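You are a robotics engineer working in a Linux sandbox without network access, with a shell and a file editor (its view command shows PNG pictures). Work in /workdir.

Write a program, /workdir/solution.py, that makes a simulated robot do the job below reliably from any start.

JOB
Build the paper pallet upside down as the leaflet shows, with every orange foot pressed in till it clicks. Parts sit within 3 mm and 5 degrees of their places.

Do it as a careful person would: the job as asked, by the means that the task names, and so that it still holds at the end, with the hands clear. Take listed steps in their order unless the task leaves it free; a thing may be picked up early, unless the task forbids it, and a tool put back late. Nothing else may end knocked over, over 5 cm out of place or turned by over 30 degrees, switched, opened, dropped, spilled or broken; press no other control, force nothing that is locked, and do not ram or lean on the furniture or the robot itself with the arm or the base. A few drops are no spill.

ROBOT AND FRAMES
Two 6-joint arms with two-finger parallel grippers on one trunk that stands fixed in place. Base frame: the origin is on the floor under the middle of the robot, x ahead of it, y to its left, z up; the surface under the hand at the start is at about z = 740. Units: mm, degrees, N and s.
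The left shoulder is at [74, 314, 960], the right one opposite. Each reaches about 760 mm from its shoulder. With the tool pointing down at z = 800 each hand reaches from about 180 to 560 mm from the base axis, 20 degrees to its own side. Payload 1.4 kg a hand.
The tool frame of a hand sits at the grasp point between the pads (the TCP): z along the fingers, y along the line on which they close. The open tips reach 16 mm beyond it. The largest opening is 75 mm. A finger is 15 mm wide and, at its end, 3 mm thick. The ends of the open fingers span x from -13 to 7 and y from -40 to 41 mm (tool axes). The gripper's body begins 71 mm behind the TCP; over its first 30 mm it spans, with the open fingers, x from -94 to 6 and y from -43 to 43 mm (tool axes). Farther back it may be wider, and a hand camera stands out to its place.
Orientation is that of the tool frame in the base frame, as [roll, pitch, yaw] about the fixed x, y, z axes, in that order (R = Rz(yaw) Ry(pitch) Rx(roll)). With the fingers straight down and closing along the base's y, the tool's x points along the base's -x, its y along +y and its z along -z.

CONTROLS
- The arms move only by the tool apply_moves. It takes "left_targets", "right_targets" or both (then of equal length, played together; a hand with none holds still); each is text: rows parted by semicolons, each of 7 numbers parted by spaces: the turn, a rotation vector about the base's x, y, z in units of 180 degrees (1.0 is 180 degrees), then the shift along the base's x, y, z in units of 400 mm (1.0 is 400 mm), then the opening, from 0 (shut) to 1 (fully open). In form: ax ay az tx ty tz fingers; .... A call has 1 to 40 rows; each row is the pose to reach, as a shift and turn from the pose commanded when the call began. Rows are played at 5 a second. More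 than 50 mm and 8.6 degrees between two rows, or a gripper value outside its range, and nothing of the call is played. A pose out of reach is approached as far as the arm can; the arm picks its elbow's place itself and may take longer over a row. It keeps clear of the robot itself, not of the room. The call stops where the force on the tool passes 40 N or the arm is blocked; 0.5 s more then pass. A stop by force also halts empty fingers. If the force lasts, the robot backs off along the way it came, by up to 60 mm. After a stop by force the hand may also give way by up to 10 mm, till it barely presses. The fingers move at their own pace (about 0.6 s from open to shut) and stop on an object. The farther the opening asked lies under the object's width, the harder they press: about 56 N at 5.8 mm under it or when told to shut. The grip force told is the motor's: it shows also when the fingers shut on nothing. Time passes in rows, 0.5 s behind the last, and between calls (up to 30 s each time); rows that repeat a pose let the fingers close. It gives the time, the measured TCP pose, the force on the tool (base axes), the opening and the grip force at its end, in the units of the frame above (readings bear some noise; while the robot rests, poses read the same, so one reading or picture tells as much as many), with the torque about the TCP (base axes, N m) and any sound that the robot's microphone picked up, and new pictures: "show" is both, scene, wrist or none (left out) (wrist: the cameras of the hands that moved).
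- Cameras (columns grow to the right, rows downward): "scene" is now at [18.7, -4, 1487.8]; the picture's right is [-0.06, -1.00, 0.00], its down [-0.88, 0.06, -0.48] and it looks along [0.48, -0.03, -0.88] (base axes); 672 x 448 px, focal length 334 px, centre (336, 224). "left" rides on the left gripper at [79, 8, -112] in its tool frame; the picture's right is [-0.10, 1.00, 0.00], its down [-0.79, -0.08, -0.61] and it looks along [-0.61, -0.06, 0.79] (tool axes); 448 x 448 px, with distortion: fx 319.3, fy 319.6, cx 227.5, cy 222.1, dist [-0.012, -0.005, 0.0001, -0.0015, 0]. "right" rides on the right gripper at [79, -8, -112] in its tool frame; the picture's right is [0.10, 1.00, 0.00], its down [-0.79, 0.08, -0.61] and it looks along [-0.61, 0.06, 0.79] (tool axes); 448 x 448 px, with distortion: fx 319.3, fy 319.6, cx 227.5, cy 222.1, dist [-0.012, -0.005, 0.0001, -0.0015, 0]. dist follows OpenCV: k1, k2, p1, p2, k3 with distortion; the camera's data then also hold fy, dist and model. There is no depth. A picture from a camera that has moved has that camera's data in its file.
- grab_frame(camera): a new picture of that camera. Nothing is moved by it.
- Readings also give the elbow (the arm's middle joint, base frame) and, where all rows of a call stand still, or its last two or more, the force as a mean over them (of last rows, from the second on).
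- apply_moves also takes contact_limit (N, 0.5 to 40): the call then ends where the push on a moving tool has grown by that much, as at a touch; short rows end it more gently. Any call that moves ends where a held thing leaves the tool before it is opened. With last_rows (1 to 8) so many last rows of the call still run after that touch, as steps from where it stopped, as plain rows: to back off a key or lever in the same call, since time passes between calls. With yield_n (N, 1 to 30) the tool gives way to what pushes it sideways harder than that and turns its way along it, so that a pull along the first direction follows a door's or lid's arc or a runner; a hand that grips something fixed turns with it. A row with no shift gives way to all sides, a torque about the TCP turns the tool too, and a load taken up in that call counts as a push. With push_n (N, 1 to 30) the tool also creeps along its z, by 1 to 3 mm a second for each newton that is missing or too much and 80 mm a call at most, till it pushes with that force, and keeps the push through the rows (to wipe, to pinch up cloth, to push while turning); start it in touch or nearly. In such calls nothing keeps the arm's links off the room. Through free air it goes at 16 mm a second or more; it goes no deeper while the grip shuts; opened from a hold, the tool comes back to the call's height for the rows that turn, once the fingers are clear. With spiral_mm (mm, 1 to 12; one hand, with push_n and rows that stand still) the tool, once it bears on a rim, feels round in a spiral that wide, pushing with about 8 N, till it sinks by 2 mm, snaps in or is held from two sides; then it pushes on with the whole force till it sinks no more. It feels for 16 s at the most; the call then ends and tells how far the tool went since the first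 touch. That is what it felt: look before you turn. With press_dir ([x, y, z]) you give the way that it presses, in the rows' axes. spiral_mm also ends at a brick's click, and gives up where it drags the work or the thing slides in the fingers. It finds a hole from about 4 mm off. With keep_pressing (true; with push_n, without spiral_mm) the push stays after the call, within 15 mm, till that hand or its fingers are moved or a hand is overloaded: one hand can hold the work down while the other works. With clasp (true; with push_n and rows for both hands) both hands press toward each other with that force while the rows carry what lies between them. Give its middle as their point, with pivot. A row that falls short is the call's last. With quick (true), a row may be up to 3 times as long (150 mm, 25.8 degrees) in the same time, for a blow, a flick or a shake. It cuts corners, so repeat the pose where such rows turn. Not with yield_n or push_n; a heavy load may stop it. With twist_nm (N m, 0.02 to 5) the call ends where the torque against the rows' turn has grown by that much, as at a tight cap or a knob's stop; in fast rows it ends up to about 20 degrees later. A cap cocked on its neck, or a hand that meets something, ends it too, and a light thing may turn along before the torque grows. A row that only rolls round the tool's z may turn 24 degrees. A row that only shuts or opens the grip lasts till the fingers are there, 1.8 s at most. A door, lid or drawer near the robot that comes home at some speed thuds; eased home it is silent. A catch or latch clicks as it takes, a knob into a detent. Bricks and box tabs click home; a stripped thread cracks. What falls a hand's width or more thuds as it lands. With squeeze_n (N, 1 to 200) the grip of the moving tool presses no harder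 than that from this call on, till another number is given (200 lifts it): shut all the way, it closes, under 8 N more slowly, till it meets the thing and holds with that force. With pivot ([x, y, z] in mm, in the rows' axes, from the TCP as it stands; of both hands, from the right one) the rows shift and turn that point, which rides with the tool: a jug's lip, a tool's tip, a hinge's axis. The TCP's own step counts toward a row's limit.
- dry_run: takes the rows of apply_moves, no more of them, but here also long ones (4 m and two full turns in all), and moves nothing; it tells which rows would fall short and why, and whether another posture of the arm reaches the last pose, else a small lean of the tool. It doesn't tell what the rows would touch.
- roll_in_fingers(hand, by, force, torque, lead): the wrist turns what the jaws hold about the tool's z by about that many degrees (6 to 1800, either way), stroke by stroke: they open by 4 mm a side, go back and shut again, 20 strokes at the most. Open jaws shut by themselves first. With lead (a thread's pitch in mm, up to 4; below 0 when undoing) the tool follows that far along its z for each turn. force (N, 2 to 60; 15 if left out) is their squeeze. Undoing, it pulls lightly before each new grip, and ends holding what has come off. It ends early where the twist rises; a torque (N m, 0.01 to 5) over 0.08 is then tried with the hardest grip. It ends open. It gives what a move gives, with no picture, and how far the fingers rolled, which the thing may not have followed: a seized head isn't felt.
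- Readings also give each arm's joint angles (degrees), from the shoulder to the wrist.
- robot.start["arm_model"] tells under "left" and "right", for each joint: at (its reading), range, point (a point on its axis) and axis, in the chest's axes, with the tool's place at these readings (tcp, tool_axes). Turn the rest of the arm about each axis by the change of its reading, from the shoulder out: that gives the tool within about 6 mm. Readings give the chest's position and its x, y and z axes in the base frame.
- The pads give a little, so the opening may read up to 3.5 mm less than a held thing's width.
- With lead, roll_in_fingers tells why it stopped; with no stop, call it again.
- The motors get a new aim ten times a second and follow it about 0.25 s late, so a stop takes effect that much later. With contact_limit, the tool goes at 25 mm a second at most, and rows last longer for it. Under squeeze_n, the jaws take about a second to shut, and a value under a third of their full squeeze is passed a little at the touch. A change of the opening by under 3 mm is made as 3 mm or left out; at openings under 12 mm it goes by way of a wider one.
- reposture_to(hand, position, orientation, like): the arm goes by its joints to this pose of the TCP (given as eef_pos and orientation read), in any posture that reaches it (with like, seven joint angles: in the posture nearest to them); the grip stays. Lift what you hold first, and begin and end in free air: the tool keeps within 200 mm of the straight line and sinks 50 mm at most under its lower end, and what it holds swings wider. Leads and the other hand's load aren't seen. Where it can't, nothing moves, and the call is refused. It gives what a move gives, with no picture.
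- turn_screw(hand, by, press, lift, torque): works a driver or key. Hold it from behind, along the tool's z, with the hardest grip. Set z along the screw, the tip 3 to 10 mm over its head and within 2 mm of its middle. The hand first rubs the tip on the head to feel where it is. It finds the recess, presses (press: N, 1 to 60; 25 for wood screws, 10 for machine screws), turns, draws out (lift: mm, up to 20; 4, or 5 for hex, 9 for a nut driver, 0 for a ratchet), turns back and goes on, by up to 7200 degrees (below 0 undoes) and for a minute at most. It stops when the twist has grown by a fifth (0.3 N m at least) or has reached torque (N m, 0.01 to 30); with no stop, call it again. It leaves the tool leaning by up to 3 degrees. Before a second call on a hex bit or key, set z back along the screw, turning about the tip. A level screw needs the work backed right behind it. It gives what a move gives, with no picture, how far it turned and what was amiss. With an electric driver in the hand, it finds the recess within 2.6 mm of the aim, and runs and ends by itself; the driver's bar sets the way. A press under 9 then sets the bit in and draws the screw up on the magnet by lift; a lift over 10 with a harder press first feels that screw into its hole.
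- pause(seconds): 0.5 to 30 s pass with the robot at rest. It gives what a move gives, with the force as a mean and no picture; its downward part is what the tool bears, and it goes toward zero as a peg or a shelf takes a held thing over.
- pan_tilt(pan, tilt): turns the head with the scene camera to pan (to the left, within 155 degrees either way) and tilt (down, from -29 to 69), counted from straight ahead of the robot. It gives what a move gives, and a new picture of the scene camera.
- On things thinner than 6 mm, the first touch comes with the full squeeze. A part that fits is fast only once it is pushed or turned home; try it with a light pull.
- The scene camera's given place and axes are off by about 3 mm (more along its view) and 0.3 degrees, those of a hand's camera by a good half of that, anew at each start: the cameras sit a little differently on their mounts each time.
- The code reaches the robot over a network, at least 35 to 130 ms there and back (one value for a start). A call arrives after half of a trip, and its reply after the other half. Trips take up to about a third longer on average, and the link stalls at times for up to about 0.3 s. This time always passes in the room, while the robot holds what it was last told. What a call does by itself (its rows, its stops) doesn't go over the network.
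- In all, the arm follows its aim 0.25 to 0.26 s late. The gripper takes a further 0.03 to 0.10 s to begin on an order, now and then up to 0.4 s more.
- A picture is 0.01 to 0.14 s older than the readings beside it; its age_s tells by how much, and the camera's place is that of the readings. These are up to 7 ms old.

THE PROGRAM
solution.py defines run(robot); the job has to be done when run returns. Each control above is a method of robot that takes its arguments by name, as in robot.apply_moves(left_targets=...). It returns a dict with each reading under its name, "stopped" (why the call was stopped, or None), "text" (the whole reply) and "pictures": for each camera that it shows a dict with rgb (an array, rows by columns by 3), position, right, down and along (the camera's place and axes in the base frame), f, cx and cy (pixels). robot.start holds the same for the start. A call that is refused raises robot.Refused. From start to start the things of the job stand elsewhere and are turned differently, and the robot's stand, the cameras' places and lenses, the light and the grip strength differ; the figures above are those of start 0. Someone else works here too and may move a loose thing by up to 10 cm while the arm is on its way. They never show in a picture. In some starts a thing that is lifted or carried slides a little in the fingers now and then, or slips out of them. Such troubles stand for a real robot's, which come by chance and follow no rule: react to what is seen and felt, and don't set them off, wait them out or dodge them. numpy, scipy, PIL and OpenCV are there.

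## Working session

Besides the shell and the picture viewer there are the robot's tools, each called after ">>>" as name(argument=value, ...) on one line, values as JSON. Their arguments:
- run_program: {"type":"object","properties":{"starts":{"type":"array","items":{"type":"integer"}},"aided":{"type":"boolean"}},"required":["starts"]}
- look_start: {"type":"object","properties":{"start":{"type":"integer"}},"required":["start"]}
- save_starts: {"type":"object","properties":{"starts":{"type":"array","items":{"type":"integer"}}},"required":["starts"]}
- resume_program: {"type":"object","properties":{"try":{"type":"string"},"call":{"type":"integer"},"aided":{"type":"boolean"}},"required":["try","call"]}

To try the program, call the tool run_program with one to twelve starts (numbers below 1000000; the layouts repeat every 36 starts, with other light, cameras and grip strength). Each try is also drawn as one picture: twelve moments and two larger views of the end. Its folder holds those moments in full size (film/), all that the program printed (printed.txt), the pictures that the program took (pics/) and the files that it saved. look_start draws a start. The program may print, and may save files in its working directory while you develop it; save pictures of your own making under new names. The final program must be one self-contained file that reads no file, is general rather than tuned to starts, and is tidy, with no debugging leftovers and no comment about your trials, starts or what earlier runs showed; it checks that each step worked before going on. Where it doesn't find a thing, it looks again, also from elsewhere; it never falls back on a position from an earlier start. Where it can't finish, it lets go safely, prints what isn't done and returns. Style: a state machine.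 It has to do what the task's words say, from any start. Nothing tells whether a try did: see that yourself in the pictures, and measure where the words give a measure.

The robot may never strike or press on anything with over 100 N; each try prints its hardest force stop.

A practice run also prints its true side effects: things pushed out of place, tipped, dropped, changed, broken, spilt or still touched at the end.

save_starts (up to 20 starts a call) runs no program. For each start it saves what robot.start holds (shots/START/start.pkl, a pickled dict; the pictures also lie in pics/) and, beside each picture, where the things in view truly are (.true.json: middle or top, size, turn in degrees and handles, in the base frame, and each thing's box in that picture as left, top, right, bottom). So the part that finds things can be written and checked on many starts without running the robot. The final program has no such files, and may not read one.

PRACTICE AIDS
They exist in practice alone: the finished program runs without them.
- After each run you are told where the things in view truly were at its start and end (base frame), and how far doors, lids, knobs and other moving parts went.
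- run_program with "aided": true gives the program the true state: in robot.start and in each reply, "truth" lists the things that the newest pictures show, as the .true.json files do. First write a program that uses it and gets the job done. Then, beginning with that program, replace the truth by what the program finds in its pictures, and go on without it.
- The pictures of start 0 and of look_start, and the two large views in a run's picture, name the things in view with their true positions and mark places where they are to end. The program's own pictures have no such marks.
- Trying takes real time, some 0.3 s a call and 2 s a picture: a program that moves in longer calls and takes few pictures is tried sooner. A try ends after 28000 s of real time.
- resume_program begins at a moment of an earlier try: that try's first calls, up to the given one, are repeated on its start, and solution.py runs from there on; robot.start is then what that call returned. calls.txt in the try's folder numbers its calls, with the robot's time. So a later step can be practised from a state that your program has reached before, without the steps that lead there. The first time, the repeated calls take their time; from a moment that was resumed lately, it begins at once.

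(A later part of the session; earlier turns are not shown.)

View /workdir/runs/078_start455/film.png

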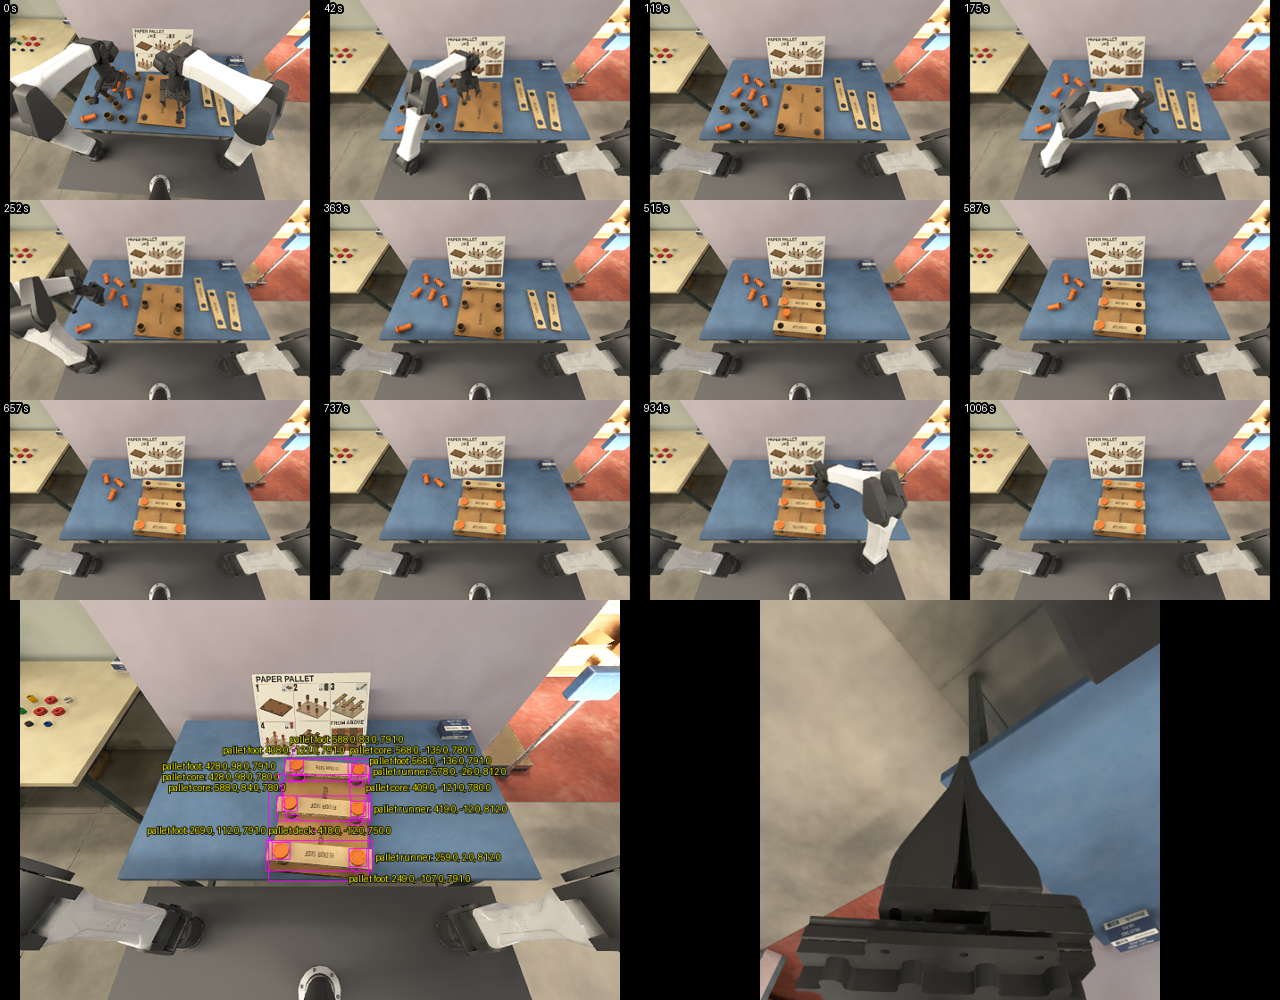

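>>> run_program(starts=[456,457,458,459,460,461,462,463,464,465,466,467])

```text
start 456: the program ran to its end; ended at 1075 s after 536 calls; force stops 0; side effects: none; picture: runs/079_start456/film.png
truly, at the start (base frame, mm): pallet deck middle [442.0, -54.0, 750.0], turned -177.0 degrees; pallet core middle [416.0, 270.0, 770.0], turned -127.0 degrees; pallet core middle [290.0, 366.0, 770.0], turned 45.0 degrees; pallet core middle [348.0, 450.0, 770.0], turned -66.0 degrees; pallet core middle [326.0, 255.0, 770.0], turned -17.0 degrees; pallet core middle [483.0, 179.0, 770.0], turned -23.0 degrees; pallet core middle [321.0, 155.0, 770.0], turned -166.0 degrees; pallet runner middle [461.0, -294.0, 748.0], turned 87.0 degrees; pallet runner middle [395.0, -384.0, 748.0], turned -90.0 degrees; pallet foot middle [277.0, 255.0, 761.0], turned 18.0 degrees; pallet foot middle [533.0, 345.0, 761.0], turned -81.0 degrees; pallet foot middle [546.0, 499.0, 761.0], turned 141.0 degrees; pallet foot middle [572.0, 243.0, 761.0], turned 146.0 degrees; pallet foot middle [684.0, 361.0, 761.0], turned -13.0 degrees; pallet foot middle [436.0, 506.0, 761.0], turned 174.0 degrees
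truly, at the end (base frame, mm): pallet deck middle [407.0, -29.0, 750.0], turned -177.0 degrees; pallet core middle [562.0, 89.0, 780.0], turned 169.0 degrees; pallet core middle [401.0, 81.0, 780.0], turned -109.0 degrees; pallet core middle [572.0, -131.0, 780.0], turned -51.0 degrees; pallet core middle [413.0, -138.0, 780.0], turned -35.0 degrees; pallet runner middle [407.0, -29.0, 812.0], turned -177.0 degrees; pallet runner middle [248.0, -37.0, 812.0], turned 3.0 degrees; pallet runner middle [567.0, -21.0, 812.0], turned 3.0 degrees; pallet foot middle [252.0, -146.0, 791.0], turned -124.0 degrees; pallet foot middle [242.0, 74.0, 791.0], turned 10.0 degrees; pallet foot middle [561.0, 89.0, 791.0], turned 125.0 degrees; pallet foot middle [572.0, -131.0, 791.0], turned 128.0 degrees; pallet foot middle [412.0, -139.0, 791.0], turned 85.0 degrees; pallet foot middle [402.0, 81.0, 791.0], turned 100.0 degrees
Trouble: a core is gone from before the fingers
The pallet is built, and all six feet clicked.

start 457: the program ran to its end; ended at 1058 s after 568 calls; force stops 0; side effects: none; picture: runs/079_start457/film.png
truly, at the start (base frame, mm): pallet deck middle [375.0, 20.0, 750.0], turned -90.0 degrees; pallet core middle [220.0, 494.0, 770.0], turned -67.0 degrees; pallet core middle [219.0, 360.0, 770.0], turned 176.0 degrees; pallet core middle [300.0, 562.0, 770.0], turned -89.0 degrees; pallet core middle [348.0, 281.0, 770.0], turned 29.0 degrees; pallet core middle [452.0, 296.0, 770.0], turned -8.0 degrees; pallet core middle [246.0, 277.0, 770.0], turned -85.0 degrees; pallet runner middle [354.0, -230.0, 748.0], turned -88.0 degrees; pallet runner middle [428.0, -317.0, 748.0], turned -87.0 degrees; pallet runner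 middle [392.0, -437.0, 748.0], turned -84.0 degrees; pallet foot middle [426.0, 579.0, 761.0], turned -173.0 degrees; pallet foot middle [329.0, 384.0, 761.0], turned 161.0 degrees; pallet foot middle [340.0, 455.0, 761.0], turned -55.0 degrees; pallet foot middle [606.0, 386.0, 761.0], turned 92.0 degrees; pallet foot middle [480.0, 382.0, 761.0], turned -108.0 degrees; pallet foot middle [539.0, 275.0, 761.0], turned 177.0 degrees
truly, at the end (base frame, mm): pallet deck middle [375.0, 20.0, 750.0], turned -90.0 degrees; pallet core middle [484.0, -139.0, 780.0], turned -5.0 degrees; pallet runner middle [374.0, 21.0, 812.0], turned -90.0 degrees; pallet runner middle [375.0, 180.0, 812.0], turned -90.0 degrees; pallet runner middle [374.0, -140.0, 812.0], turned -90.0 degrees; pallet foot middle [485.0, 180.0, 791.0], turned 129.0 degrees; pallet foot middle [485.0, 20.0, 791.0], turned 177.0 degrees; pallet foot middle [265.0, -140.0, 791.0], turned 12.0 degrees; pallet foot middle [265.0, 180.0, 791.0], turned 130.0 degrees; pallet foot middle [265.0, 20.0, 791.0], turned 54.0 degrees; pallet foot middle [485.0, -140.0, 791.0], turned 136.0 degrees
Trouble: a runner is gone from before the fingers
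Trouble: the right arm stopped: stopped in row 6 (right hand): the held thing left the tool; the commanded pose is now the measured one
The pallet is built, and all six feet clicked.

start 458: the program ran to its end; ended at 982 s after 506 calls; force stops 0; side effects: none; picture: runs/079_start458/film.png
truly, at the start (base frame, mm): pallet deck middle [435.0, -126.0, 750.0], turned -90.0 degrees; pallet core middle [240.0, 251.0, 770.0], turned 170.0 degrees; pallet core middle [353.0, 236.0, 770.0], turned -66.0 degrees; pallet core middle [604.0, 287.0, 770.0], turned 160.0 degrees; pallet core middle [236.0, 8.0, 770.0], turned 49.0 degrees; pallet core middle [448.0, 422.0, 770.0], turned 7.0 degrees; pallet core middle [555.0, 121.0, 770.0], turned -156.0 degrees; pallet runner middle [396.0, -387.0, 748.0], turned -89.0 degrees; pallet runner middle [477.0, -515.0, 748.0], turned -108.0 degrees; pallet foot middle [413.0, 136.0, 761.0], turned 82.0 degrees; pallet foot middle [314.0, 125.0, 761.0], turned -172.0 degrees; pallet foot middle [440.0, 269.0, 761.0], turned -136.0 degrees; pallet foot middle [342.0, 349.0, 761.0], turned 14.0 degrees; pallet foot middle [629.0, 195.0, 761.0], turned -142.0 degrees; pallet foot middle [682.0, 395.0, 761.0], turned 68.0 degrees
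truly, at the end (base frame, mm): pallet deck middle [435.0, -126.0, 750.0], turned -90.0 degrees; pallet core middle [544.0, -286.0, 780.0], turned 74.0 degrees; pallet core middle [544.0, -127.0, 780.0], turned 145.0 degrees; pallet core middle [324.0, -285.0, 780.0], turned 125.0 degrees; pallet core middle [546.0, 34.0, 780.0], turned -141.0 degrees; pallet runner middle [434.0, -127.0, 812.0], turned -90.0 degrees; pallet runner middle [434.0, -286.0, 812.0], turned -90.0 degrees; pallet runner middle [436.0, 35.0, 812.0], turned -90.0 degrees; pallet foot middle [325.0, -286.0, 791.0], turned 45.0 degrees; pallet foot middle [545.0, -126.0, 791.0], turned 151.0 degrees; pallet foot middle [326.0, 34.0, 791.0], turned 77.0 degrees; pallet foot middle [546.0, 34.0, 791.0], turned -164.0 degrees; pallet foot middle [545.0, -286.0, 791.0], turned 28.0 degrees; pallet foot middle [325.0, -126.0, 791.0], turned 83.0 degrees
Trouble: the right arm stopped: out of reach
Trouble: a core is gone from before the fingers
The pallet is built, and all six feet clicked.

start 459: the program ran to its end; ended at 1101 s after 534 calls; force stops 0; side effects: none; picture: runs/079_start459/film.png
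truly, at the start (base frame, mm): pallet deck middle [375.0, -87.0, 750.0], turned 176.0 degrees; pallet core middle [224.0, 390.0, 770.0], turned 15.0 degrees; pallet core middle [348.0, 200.0, 770.0], turned -179.0 degrees; pallet core middle [259.0, 167.0, 770.0], turned -16.0 degrees; pallet core middle [309.0, 457.0, 770.0], turned -76.0 degrees; pallet core middle [237.0, 315.0, 770.0], turned -150.0 degrees; pallet core middle [401.0, 127.0, 770.0], turned 35.0 degrees; pallet runner middle [523.0, -309.0, 748.0], turned -96.0 degrees; pallet runner middle [349.0, -413.0, 748.0], turned 86.0 degrees; pallet runner middle [366.0, -553.0, 748.0], turned -73.0 degrees; pallet foot middle [577.0, 315.0, 761.0], turned -144.0 degrees; pallet foot middle [421.0, 369.0, 761.0], turned 158.0 degrees; pallet foot middle [541.0, 457.0, 761.0], turned -10.0 degrees; pallet foot middle [365.0, 513.0, 761.0], turned 172.0 degrees; pallet foot middle [570.0, 139.0, 761.0], turned -10.0 degrees; pallet foot middle [336.0, 306.0, 761.0], turned 55.0 degrees
truly, at the end (base frame, mm): pallet deck middle [407.0, -108.0, 750.0], turned 176.0 degrees; pallet core middle [415.0, 2.0, 780.0], turned 97.0 degrees; pallet core middle [575.0, -9.0, 780.0], turned -92.0 degrees; pallet core middle [558.0, -229.0, 780.0], turned 172.0 degrees; pallet core middle [399.0, -217.0, 780.0], turned -50.0 degrees; pallet runner middle [246.0, -97.0, 812.0], turned -4.0 degrees; pallet runner middle [407.0, -108.0, 812.0], turned 176.0 degrees; pallet runner middle [566.0, -119.0, 812.0], turned -5.0 degrees; pallet foot middle [399.0, -218.0, 791.0], turned 101.0 degrees; pallet foot middle [415.0, 2.0, 791.0], turned 127.0 degrees; pallet foot middle [240.0, -207.0, 791.0], turned 35.0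 degrees; pallet foot middle [255.0, 13.0, 791.0], turned -1.0 degrees; pallet foot middle [574.0, -10.0, 791.0], turned -167.0 degrees; pallet foot middle [559.0, -229.0, 791.0], turned 59.0 degrees
Trouble: the left arm stopped: out of reach
Trouble: a core is not where it was
Trouble: a foot is not where it was let go
Trouble: a foot does not sit in its place
The pallet is built, and all six feet clicked.

start 460: the program ran to its end; ended at 1103 s after 563 calls; force stops 0; side effects: none; picture: runs/079_start460/film.png
truly, at the start (base frame, mm): pallet deck middle [475.0, 20.0, 750.0], turned -90.0 degrees; pallet core middle [317.0, 267.0, 770.0], turned -82.0 degrees; pallet core middle [660.0, 369.0, 770.0], turned 130.0 degrees; pallet core middle [433.0, 530.0, 770.0], turned 72.0 degrees; pallet core middle [463.0, 273.0, 770.0], turned -49.0 degrees; pallet core middle [513.0, 563.0, 770.0], turned -66.0 degrees; pallet core middle [388.0, 316.0, 770.0], turned 106.0 degrees; pallet runner middle [459.0, -248.0, 748.0], turned -90.0 degrees; pallet runner middle [569.0, -342.0, 748.0], turned -84.0 degrees; pallet foot middle [684.0, 204.0, 761.0], turned -105.0 degrees; pallet foot middle [454.0, 420.0, 761.0], turned 100.0 degrees; pallet foot middle [311.0, 456.0, 761.0], turned -146.0 degrees; pallet foot middle [555.0, 291.0, 761.0], turned 92.0 degrees; pallet foot middle [604.0, 572.0, 761.0], turned 160.0 degrees; pallet foot middle [568.0, 422.0, 761.0], turned -27.0 degrees
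truly, at the end (base frame, mm): pallet deck middle [476.0, 19.0, 750.0], turned -90.0 degrees; pallet core middle [587.0, -140.0, 780.0], turned 84.0 degrees; pallet core middle [587.0, 19.0, 780.0], turned -124.0 degrees; pallet runner middle [477.0, 19.0, 812.0], turned -90.0 degrees; pallet runner middle [477.0, 179.0, 812.0], turned -89.0 degrees; pallet runner middle [477.0, -141.0, 812.0], turned -90.0 degrees; pallet foot middle [366.0, 179.0, 791.0], turned 159.0 degrees; pallet foot middle [586.0, 19.0, 791.0], turned 131.0 degrees; pallet foot middle [367.0, -141.0, 791.0], turned 74.0 degrees; pallet foot middle [587.0, -141.0, 791.0], turned 132.0 degrees; pallet foot middle [586.0, 179.0, 791.0], turned 179.0 degrees; pallet foot middle [366.0, 19.0, 791.0], turned 126.0 degrees
Trouble: a core is gone from before the fingers
Trouble: the left arm stopped: stopped in row 7 (left hand): the held thing left the tool; the commanded pose is now the measured one
The pallet is built, and all six feet clicked.

start 461: the program ran to its end; ended at 1045 s after 540 calls; force stops 0; side effects: none; picture: runs/079_start461/film.png
truly, at the start (base frame, mm): pallet deck middle [411.0, -79.0, 750.0], turned -95.0 degrees; pallet core middle [419.0, 336.0, 770.0], turned 81.0 degrees; pallet core middle [340.0, 367.0, 770.0], turned 91.0 degrees; pallet core middle [304.0, 471.0, 770.0], turned -168.0 degrees; pallet core middle [275.0, 205.0, 770.0], turned -33.0 degrees; pallet core middle [270.0, 312.0, 770.0], turned -4.0 degrees; pallet core middle [337.0, 298.0, 770.0], turned -161.0 degrees; pallet runner middle [498.0, -357.0, 748.0], turned -90.0 degrees; pallet runner middle [425.0, -431.0, 748.0], turned -90.0 degrees; pallet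 foot middle [601.0, 220.0, 761.0], turned 89.0 degrees; pallet foot middle [420.0, 466.0, 761.0], turned 124.0 degrees; pallet foot middle [363.0, 204.0, 761.0], turned -107.0 degrees; pallet foot middle [735.0, 272.0, 761.0], turned -1.0 degrees; pallet foot middle [473.0, 258.0, 761.0], turned -168.0 degrees; pallet foot middle [509.0, 379.0, 761.0], turned 167.0 degrees
truly, at the end (base frame, mm): pallet deck middle [412.0, -79.0, 750.0], turned -95.0 degrees; pallet core middle [522.0, -87.0, 780.0], turned -169.0 degrees; pallet runner middle [412.0, -79.0, 812.0], turned -95.0 degrees; pallet runner middle [399.0, -238.0, 812.0], turned -94.0 degrees; pallet runner middle [424.0, 81.0, 812.0], turned -94.0 degrees; pallet foot middle [522.0, -88.0, 791.0], turned 36.0 degrees; pallet foot middle [509.0, -247.0, 791.0], turned -7.0 degrees; pallet foot middle [302.0, -70.0, 791.0], turned -175.0 degrees; pallet foot middle [315.0, 89.0, 791.0], turned 87.0 degrees; pallet foot middle [535.0, 72.0, 791.0], turned -172.0 degrees; pallet foot middle [289.0, -230.0, 791.0], turned -15.0 degrees
Trouble: the left arm stopped: stopped in row 5 (left hand): the held thing left the tool; the commanded pose is now the measured one
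Trouble: the fingers missed a foot
The pallet is built, and all six feet clicked.

start 462: the program ran to its end; ended at 1033 s after 545 calls; force stops 0; side effects: none; picture: runs/079_start462/film.png
truly, at the start (base frame, mm): pallet deck middle [425.0, -30.0, 750.0], turned -90.0 degrees; pallet core middle [393.0, 247.0, 770.0], turned 124.0 degrees; pallet core middle [307.0, 284.0, 770.0], turned -163.0 degrees; pallet core middle [282.0, 215.0, 770.0], turned 170.0 degrees; pallet core middle [463.0, 482.0, 770.0], turned 56.0 degrees; pallet core middle [355.0, 467.0, 770.0], turned 54.0 degrees; pallet core middle [754.0, 343.0, 770.0], turned -9.0 degrees; pallet runner middle [547.0, -287.0, 748.0], turned 87.0 degrees; pallet runner middle [441.0, -399.0, 748.0], turned -84.0 degrees; pallet foot middle [496.0, 223.0, 761.0], turned -79.0 degrees; pallet foot middle [622.0, 302.0, 761.0], turned 139.0 degrees; pallet foot middle [464.0, 380.0, 761.0], turned -83.0 degrees; pallet foot middle [625.0, 149.0, 761.0], turned -160.0 degrees; pallet foot middle [461.0, 322.0, 761.0], turned -3.0 degrees; pallet foot middle [554.0, 423.0, 761.0], turned -73.0 degrees
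truly, at the end (base frame, mm): pallet deck middle [425.0, -30.0, 750.0], turned -90.0 degrees; pallet core middle [535.0, -30.0, 780.0], turned 158.0 degrees; pallet runner middle [425.0, 130.0, 812.0], turned 90.0 degrees; pallet runner middle [425.0, -30.0, 812.0], turned -90.0 degrees; pallet runner middle [424.0, -191.0, 812.0], turned -90.0 degrees; pallet foot middle [315.0, 130.0, 791.0], turned 122.0 degrees; pallet foot middle [535.0, -30.0, 791.0], turned 140.0 degrees; pallet foot middle [535.0, 130.0, 791.0], turned 91.0 degrees; pallet foot middle [315.0, -30.0, 791.0], turned 45.0 degrees; pallet foot middle [535.0, -190.0, 791.0], turned 32.0 degrees; pallet foot middle [315.0, -190.0, 791.0], turned 58.0 degrees
Trouble: the right arm stopped: stopped in row 7 (right hand): the held thing left the tool; the commanded pose is now the measured one
The pallet is built, and all six feet clicked.

start 463: the program ran to its end; ended at 918 s after 476 calls; force stops 0; side effects: none; picture: runs/079_start463/film.png
truly, at the start (base frame, mm): pallet deck middle [425.0, -30.0, 750.0], turned -90.0 degrees; pallet core middle [720.0, 266.0, 770.0], turned -139.0 degrees; pallet core middle [260.0, 219.0, 770.0], turned 147.0 degrees; pallet core middle [264.0, 381.0, 770.0], turned 75.0 degrees; pallet core middle [529.0, 502.0, 770.0], turned -121.0 degrees; pallet core middle [249.0, 295.0, 770.0], turned 27.0 degrees; pallet core middle [424.0, 465.0, 770.0], turned 176.0 degrees; pallet runner middle [408.0, -281.0, 748.0], turned -88.0 degrees; pallet runner middle [415.0, -369.0, 748.0], turned -94.0 degrees; pallet foot middle [502.0, 222.0, 761.0], turned -128.0 degrees; pallet foot middle [486.0, 335.0, 781.0], turned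 -90.0 degrees; pallet foot middle [616.0, 203.0, 761.0], turned -161.0 degrees; pallet foot middle [383.0, 244.0, 761.0], turned -130.0 degrees; pallet foot middle [352.0, 357.0, 761.0], turned -166.0 degrees
truly, at the end (base frame, mm): pallet deck middle [425.0, -30.0, 750.0], turned -90.0 degrees; pallet core middle [536.0, -30.0, 780.0], turned 67.0 degrees; pallet runner middle [426.0, -190.0, 812.0], turned -90.0 degrees; pallet runner middle [426.0, -30.0, 812.0], turned -90.0 degrees; pallet runner middle [426.0, 131.0, 812.0], turned -90.0 degrees; pallet foot middle [315.0, -190.0, 791.0], turned 12.0 degrees; pallet foot middle [315.0, 130.0, 791.0], turned -135.0 degrees; pallet foot middle [535.0, 130.0, 791.0], turned 81.0 degrees; pallet foot middle [535.0, -30.0, 791.0], turned -121.0 degrees; pallet foot middle [315.0, -30.0, 791.0], turned 106.0 degrees; pallet foot middle [535.0, -190.0, 791.0], turned 143.0 degrees
Trouble: the left arm stopped: stopped in row 6 (left hand): the held thing left the tool; the commanded pose is now the measured one
The pallet is built, and all six feet clicked.

start 464: the program ran to its end; ended at 987 s after 521 calls; force stops 0; side effects: none; picture: runs/079_start464/film.png
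truly, at the start (base frame, mm): pallet deck middle [475.0, -30.0, 750.0], turned -90.0 degrees; pallet core middle [391.0, 225.0, 770.0], turned -132.0 degrees; pallet core middle [287.0, 126.0, 770.0], turned 178.0 degrees; pallet core middle [395.0, 472.0, 770.0], turned 50.0 degrees; pallet core middle [580.0, 354.0, 770.0], turned -2.0 degrees; pallet core middle [493.0, 500.0, 770.0], turned -158.0 degrees; pallet core middle [670.0, 342.0, 770.0], turned 165.0 degrees; pallet runner middle [513.0, -292.0, 748.0], turned -89.0 degrees; pallet runner middle [508.0, -417.0, 748.0], turned -87.0 degrees; pallet runner middle [576.0, -566.0, 748.0], turned -103.0 degrees; pallet foot middle [406.0, 362.0, 761.0], turned -164.0 degrees; pallet foot middle [658.0, 260.0, 761.0], turned 170.0 degrees; pallet foot middle [327.0, 323.0, 761.0], turned -141.0 degrees; pallet foot middle [686.0, 0.0, 761.0], turned 4.0 degrees; pallet foot middle [506.0, 233.0, 761.0], turned 9.0 degrees; pallet foot middle [601.0, 433.0, 761.0], turned -105.0 degrees
truly, at the end (base frame, mm): pallet deck middle [475.0, -30.0, 750.0], turned -90.0 degrees; pallet core middle [585.0, -29.0, 780.0], turned -39.0 degrees; pallet runner middle [476.0, -29.0, 812.0], turned -90.0 degrees; pallet runner middle [476.0, 130.0, 812.0], turned -90.0 degrees; pallet runner middle [475.0, -189.0, 812.0], turned -90.0 degrees; pallet foot middle [365.0, -29.0, 791.0], turned 64.0 degrees; pallet foot middle [585.0, -30.0, 791.0], turned 36.0 degrees; pallet foot middle [585.0, 130.0, 791.0], turned 162.0 degrees; pallet foot middle [365.0, -189.0, 791.0], turned -124.0 degrees; pallet foot middle [585.0, -190.0, 791.0], turned 154.0 degrees; pallet foot middle [365.0, 131.0, 791.0], turned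 81.0 degrees
The pallet is built, and all six feet clicked.

start 465: the program ran to its end; ended at 1116 s after 559 calls; force stops 0; side effects: none; picture: runs/079_start465/film.png
truly, at the start (base frame, mm): pallet deck middle [448.0, 34.0, 750.0], turned -90.0 degrees; pallet core middle [314.0, 524.0, 770.0], turned 144.0 degrees; pallet core middle [393.0, 539.0, 770.0], turned -72.0 degrees; pallet core middle [395.0, 295.0, 770.0], turned -58.0 degrees; pallet core middle [320.0, 311.0, 770.0], turned 92.0 degrees; pallet core middle [478.0, 348.0, 770.0], turned -74.0 degrees; pallet runner middle [498.0, -230.0, 748.0], turned -84.0 degrees; pallet runner middle [478.0, -334.0, 748.0], turned -95.0 degrees; pallet foot middle [679.0, 219.0, 761.0], turned 40.0 degrees; pallet foot middle [583.0, 334.0, 761.0], turned -154.0 degrees; pallet foot middle [519.0, 468.0, 761.0], turned -96.0 degrees; pallet foot middle [695.0, 432.0, 761.0], turned 91.0 degrees; pallet foot middle [693.0, 340.0, 761.0], turned -26.0 degrees; pallet foot middle [348.0, 409.0, 761.0], turned 159.0 degrees
truly, at the end (base frame, mm): pallet deck middle [448.0, 34.0, 750.0], turned -90.0 degrees; pallet core middle [558.0, -127.0, 780.0], turned 30.0 degrees; pallet core middle [558.0, 35.0, 780.0], turned -108.0 degrees; pallet runner middle [448.0, -127.0, 812.0], turned -90.0 degrees; pallet runner middle [448.0, 35.0, 812.0], turned -90.0 degrees; pallet runner middle [449.0, 194.0, 812.0], turned -90.0 degrees; pallet foot middle [558.0, -126.0, 791.0], turned 30.0 degrees; pallet foot middle [558.0, 34.0, 791.0], turned 164.0 degrees; pallet foot middle [338.0, 194.0, 791.0], turned 81.0 degrees; pallet foot middle [338.0, -126.0, 791.0], turned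 152.0 degrees; pallet foot middle [338.0, 34.0, 791.0], turned 87.0 degrees; pallet foot middle [558.0, 194.0, 791.0], turned 133.0 degrees
The pallet is built, and all six feet clicked.

start 466: the program ran to its end; ended at 967 s after 509 calls; force stops 0; side effects: none; picture: runs/079_start466/film.png
truly, at the start (base frame, mm): pallet deck middle [406.0, 16.0, 750.0], turned -90.0 degrees; pallet core middle [250.0, 379.0, 770.0], turned 95.0 degrees; pallet core middle [434.0, 551.0, 770.0], turned 16.0 degrees; pallet core middle [393.0, 300.0, 770.0], turned -71.0 degrees; pallet core middle [290.0, 534.0, 770.0], turned -175.0 degrees; pallet core middle [487.0, 265.0, 770.0], turned -48.0 degrees; pallet runner middle [419.0, -244.0, 748.0], turned -94.0 degrees; pallet runner middle [447.0, -332.0, 748.0], turned -91.0 degrees; pallet runner middle [491.0, -447.0, 748.0], turned -91.0 degrees; pallet foot middle [622.0, 27.0, 761.0], turned -131.0 degrees; pallet foot middle [351.0, 428.0, 761.0], turned 86.0 degrees; pallet foot middle [455.0, 451.0, 781.0], turned -100.0 degrees; pallet foot middle [618.0, 250.0, 761.0], turned 179.0 degrees; pallet foot middle [736.0, 411.0, 761.0], turned -175.0 degrees; pallet foot middle [562.0, 342.0, 761.0], turned -75.0 degrees
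truly, at the end (base frame, mm): pallet deck middle [406.0, 16.0, 750.0], turned -90.0 degrees; pallet core middle [515.0, -145.0, 780.0], turned 164.0 degrees; pallet core middle [517.0, 15.0, 780.0], turned -41.0 degrees; pallet runner middle [406.0, -144.0, 812.0], turned -90.0 degrees; pallet runner middle [407.0, 16.0, 812.0], turned -90.0 degrees; pallet runner middle [409.0, 176.0, 812.0], turned -90.0 degrees; pallet foot middle [515.0, -145.0, 791.0], turned 146.0 degrees; pallet foot middle [295.0, -143.0, 791.0], turned 51.0 degrees; pallet foot middle [298.0, 177.0, 791.0], turned -150.0 degrees; pallet foot middle [518.0, 175.0, 791.0], turned 177.0 degrees; pallet foot middle [516.0, 15.0, 791.0], turned 47.0 degrees; pallet foot middle [296.0, 17.0, 791.0], turned 76.0 degrees
The pallet is built, and all six feet clicked.

start 467: the program ran to its end; ended at 1182 s after 604 calls; force stops 0; side effects: none; picture: runs/079_start467/film.png
truly, at the start (base frame, mm): pallet deck middle [475.0, 120.0, 750.0], turned -90.0 degrees; pallet core middle [331.0, 668.0, 770.0], turned -114.0 degrees; pallet core middle [313.0, 444.0, 770.0], turned -66.0 degrees; pallet core middle [334.0, 594.0, 770.0], turned 173.0 degrees; pallet core middle [577.0, 505.0, 770.0], turned 146.0 degrees; pallet core middle [290.0, 371.0, 770.0], turned -172.0 degrees; pallet core middle [388.0, 521.0, 770.0], turned -89.0 degrees; pallet runner middle [475.0, -142.0, 748.0], turned -90.0 degrees; pallet runner middle [498.0, -246.0, 748.0], turned 93.0 degrees; pallet runner middle [587.0, -404.0, 748.0], turned -93.0 degrees; pallet foot middle [633.0, 399.0, 761.0], turned -38.0 degrees; pallet foot middle [505.0, 428.0, 761.0], turned -88.0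 degrees; pallet foot middle [682.0, 303.0, 761.0], turned -60.0 degrees; pallet foot middle [448.0, 385.0, 761.0], turned -9.0 degrees; pallet foot middle [442.0, 690.0, 761.0], turned 100.0 degrees; pallet foot middle [569.0, 647.0, 761.0], turned -142.0 degrees
truly, at the end (base frame, mm): pallet deck middle [475.0, 120.0, 750.0], turned -90.0 degrees; pallet core middle [366.0, 280.0, 780.0], turned -100.0 degrees; pallet core middle [585.0, -40.0, 780.0], turned 102.0 degrees; pallet runner middle [476.0, 280.0, 812.0], turned -90.0 degrees; pallet runner middle [475.0, -40.0, 812.0], turned 90.0 degrees; pallet runner middle [475.0, 120.0, 812.0], turned -90.0 degrees; pallet foot middle [365.0, 120.0, 791.0], turned -116.0 degrees; pallet foot middle [585.0, 120.0, 791.0], turned 171.0 degrees; pallet foot middle [585.0, -40.0, 791.0], turned 174.0 degrees; pallet foot middle [585.0, 280.0, 791.0], turned -172.0 degrees; pallet foot middle [365.0, 280.0, 791.0], turned 26.0 degrees; pallet foot middle [365.0, -40.0, 791.0], turned -55.0 degrees
Trouble: the left arm stopped: stopped in row 6 (left hand): the held thing left the tool; the commanded pose is now the measured one
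The pallet is built, and all six feet clicked.
```

```bash
cd /workdir; cat > /tmp/chk.py <<'EOF'
import numpy as np
E={
456:((407,-29,-177),[(562,89),(401,81),(572,-131),(413,-138)],[(407,-29,-177),(248,-37,3),(567,-21,3)],[(252,-146),(242,74),(561,89),(572,-131),(412,-139),(402,81)]),
457:((375,20,-90),[(484,-139)],[(374,21,-90),(375,180,-90),(374,-140,-90)],[(485,180),(485,20),(265,-140),(265,180),(265,20),(485,-140)]),
458:((435,-126,-90),[(544,-286),(544,-127),(324,-285),(546,34)],[(434,-127,-90),(434,-286,-90),(436,35,-90)],[(325,-286),(545,-126),(326,34),(546,34),(545,-286),(325,-126)]),
459:((407,-108,176),[(415,2),(575,-9),(558,-229),(399,-217)],[(246,-97,-4),(407,-108,176),(566,-119,-5)],[(399,-218),(415,2),(240,-207),(255,13),(574,-10),(559,-229)]),
460:((476,19,-90),[(587,-140),(587,19)],[(477,19,-90),(477,179,-89),(477,-141,-90)],[(366,179),(586,19),(367,-141),(587,-141),(586,179),(366,19)]),
461:((412,-79,-95),[(522,-87)],[(412,-79,-95),(399,-238,-94),(424,81,-94)],[(522,-88),(509,-247),(302,-70),(315,89),(535,72),(289,-230)]),
462:((425,-30,-90),[(535,-30)],[(425,130,90),(425,-30,-90),(424,-191,-90)],[(315,130),(535,-30),(535,130),(315,-30),(535,-190),(315,-190)]),
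463:((425,-30,-90),[(536,-30)],[(426,-190,-90),(426,-30,-90),(426,131,-90)],[(315,-190),(315,130),(535,130),(535,-30),(315,-30),(535,-190)]),
464:((475,-30,-90),[(585,-29)],[(476,-29,-90),(476,130,-90),(475,-189,-90)],[(365,-29),(585,-30),(585,130),(365,-189),(585,-190),(365,131)]),
465:((448,34,-90),[(558,-127),(558,35)],[(448,-127,-90),(448,35,-90),(449,194,-90)],[(558,-126),(558,34),(338,194),(338,-126),(338,34),(558,194)]),
466:((406,16,-90),[(515,-145),(517,15)],[(406,-144,-90),(407,16,-90),(409,176,-90)],[(515,-145),(295,-143),(298,177),(518,175),(516,15),(296,17)]),
467:((475,120,-90),[(366,280),(585,-40)],[(476,280,-90),(475,-40,90),(475,120,-90)],[(365,120),(585,120),(585,-40),(585,280),(365,280),(365,-40)]),
}
for s,(d,co,ru,ft) in E.items():
    out=[]
    for da in (0,None):
        best=None
        for a in ([0] if da==0 else np.linspace(-.5,.5,21)):
            t=np.radians(d[2]+a);u=np.array([np.cos(t),np.sin(t)]);v=np.array([-u[1],u[0]]);c=np.array(d[:2])
            H=[c+i*160*u+j*110*v for i in(-1,0,1) for j in(-1,1)];R=[c+i*160*u for i in(-1,0,1)]
            e=lambda P,Q:max(min(np.linalg.norm(np.array(p[:2])-q) for q in Q) for p in P)
            r=(e(ft,H),e(co,H),e(ru,R))
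            if best is None or r[0]<best[0]:best=r
        out.append(np.round(best,1).tolist())
    print(s,'feet/cores/runners, deck turn as printed',out[0],' within its rounding',out[1],'runner turn',max(abs((r[2]-d[2]+90)%180-90) for r in ru))
EOF
python /tmp/chk.py; grep -n -i -E "left the tool|thud|click" runs/079_start459/calls.txt | head -20
```

```text
456 feet/cores/runners, deck turn as printed [1.6, 1.0, 0.9]  within its rounding [0.8, 1.1, 0.9] runner turn 0
457 feet/cores/runners, deck turn as printed [0.0, 1.4, 1.4]  within its rounding [0.0, 1.4, 1.4] runner turn 0
458 feet/cores/runners, deck turn as printed [1.0, 1.4, 1.4]  within its rounding [0.6, 1.2, 1.4] runner turn 0
459 feet/cores/runners, deck turn as printed [0.6, 0.9, 1.4]  within its rounding [0.6, 0.9, 1.4] runner turn 1
460 feet/cores/runners, deck turn as printed [1.0, 1.4, 1.0]  within its rounding [0.6, 1.0, 1.4] runner turn 1
461 feet/cores/runners, deck turn as printed [1.7, 1.6, 2.0]  within its rounding [0.6, 1.0, 1.1] runner turn 1
462 feet/cores/runners, deck turn as printed [0.0, 0.0, 1.4]  within its rounding [0.0, 0.0, 1.4] runner turn 0
463 feet/cores/runners, deck turn as printed [0.0, 1.0, 1.4]  within its rounding [0.0, 1.0, 1.4] runner turn 0
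464 feet/cores/runners, deck turn as printed [1.0, 1.0, 1.4]  within its rounding [0.8, 1.3, 1.4] runner turn 0
465 feet/cores/runners, deck turn as printed [0.0, 1.0, 1.0]  within its rounding [0.0, 1.0, 1.0] runner turn 0
466 feet/cores/runners, deck turn as printed [2.2, 1.4, 3.0]  within its rounding [0.6, 1.0, 1.6] runner turn 0
467 feet/cores/runners, deck turn as printed [0.0, 1.0, 1.0]  within its rounding [0.0, 1.0, 1.0] runner turn 0
```

View /workdir/runs/079_start459/film.png

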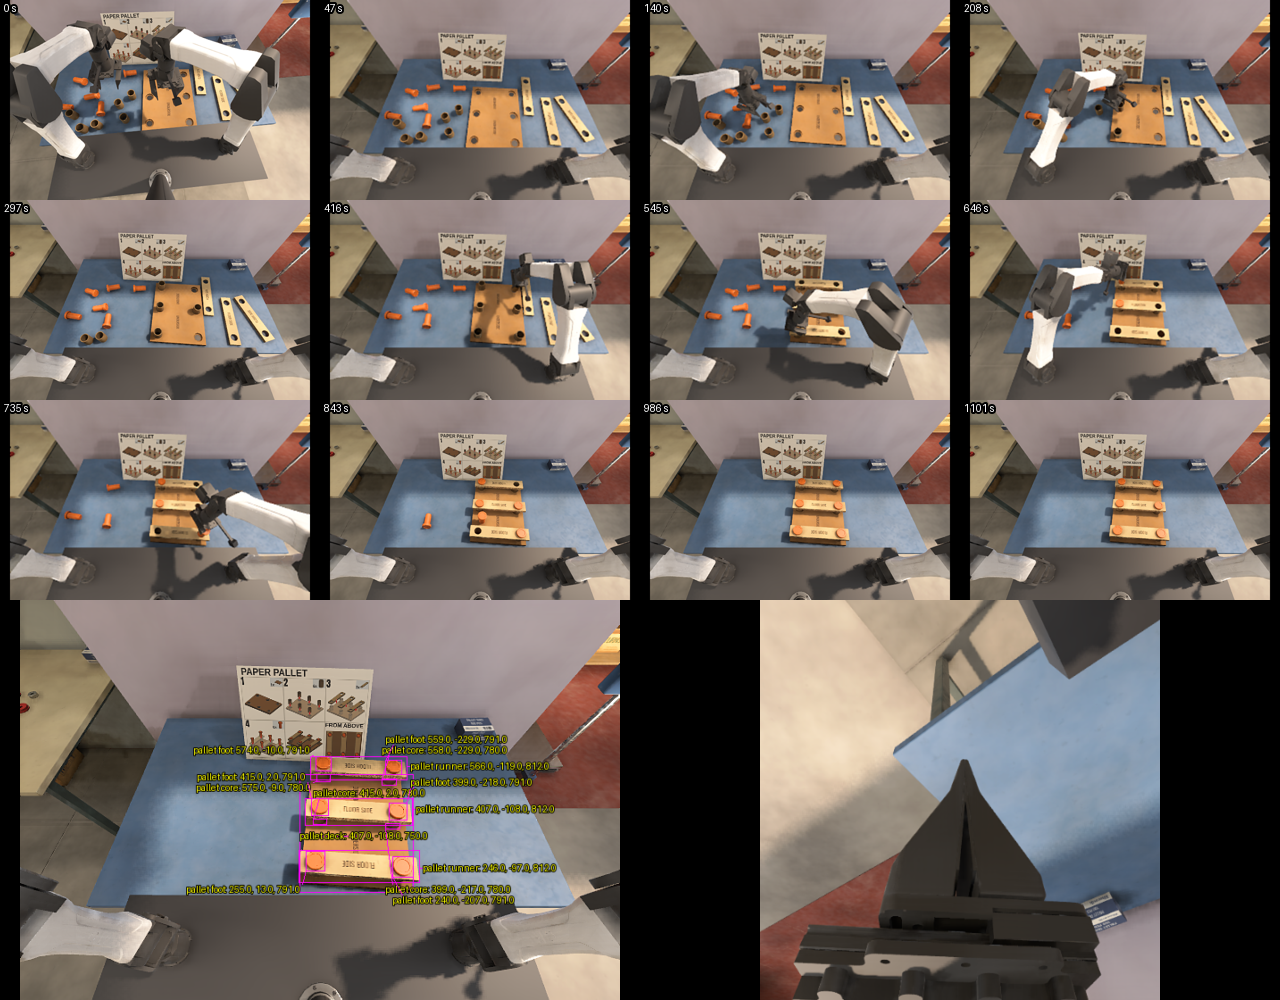

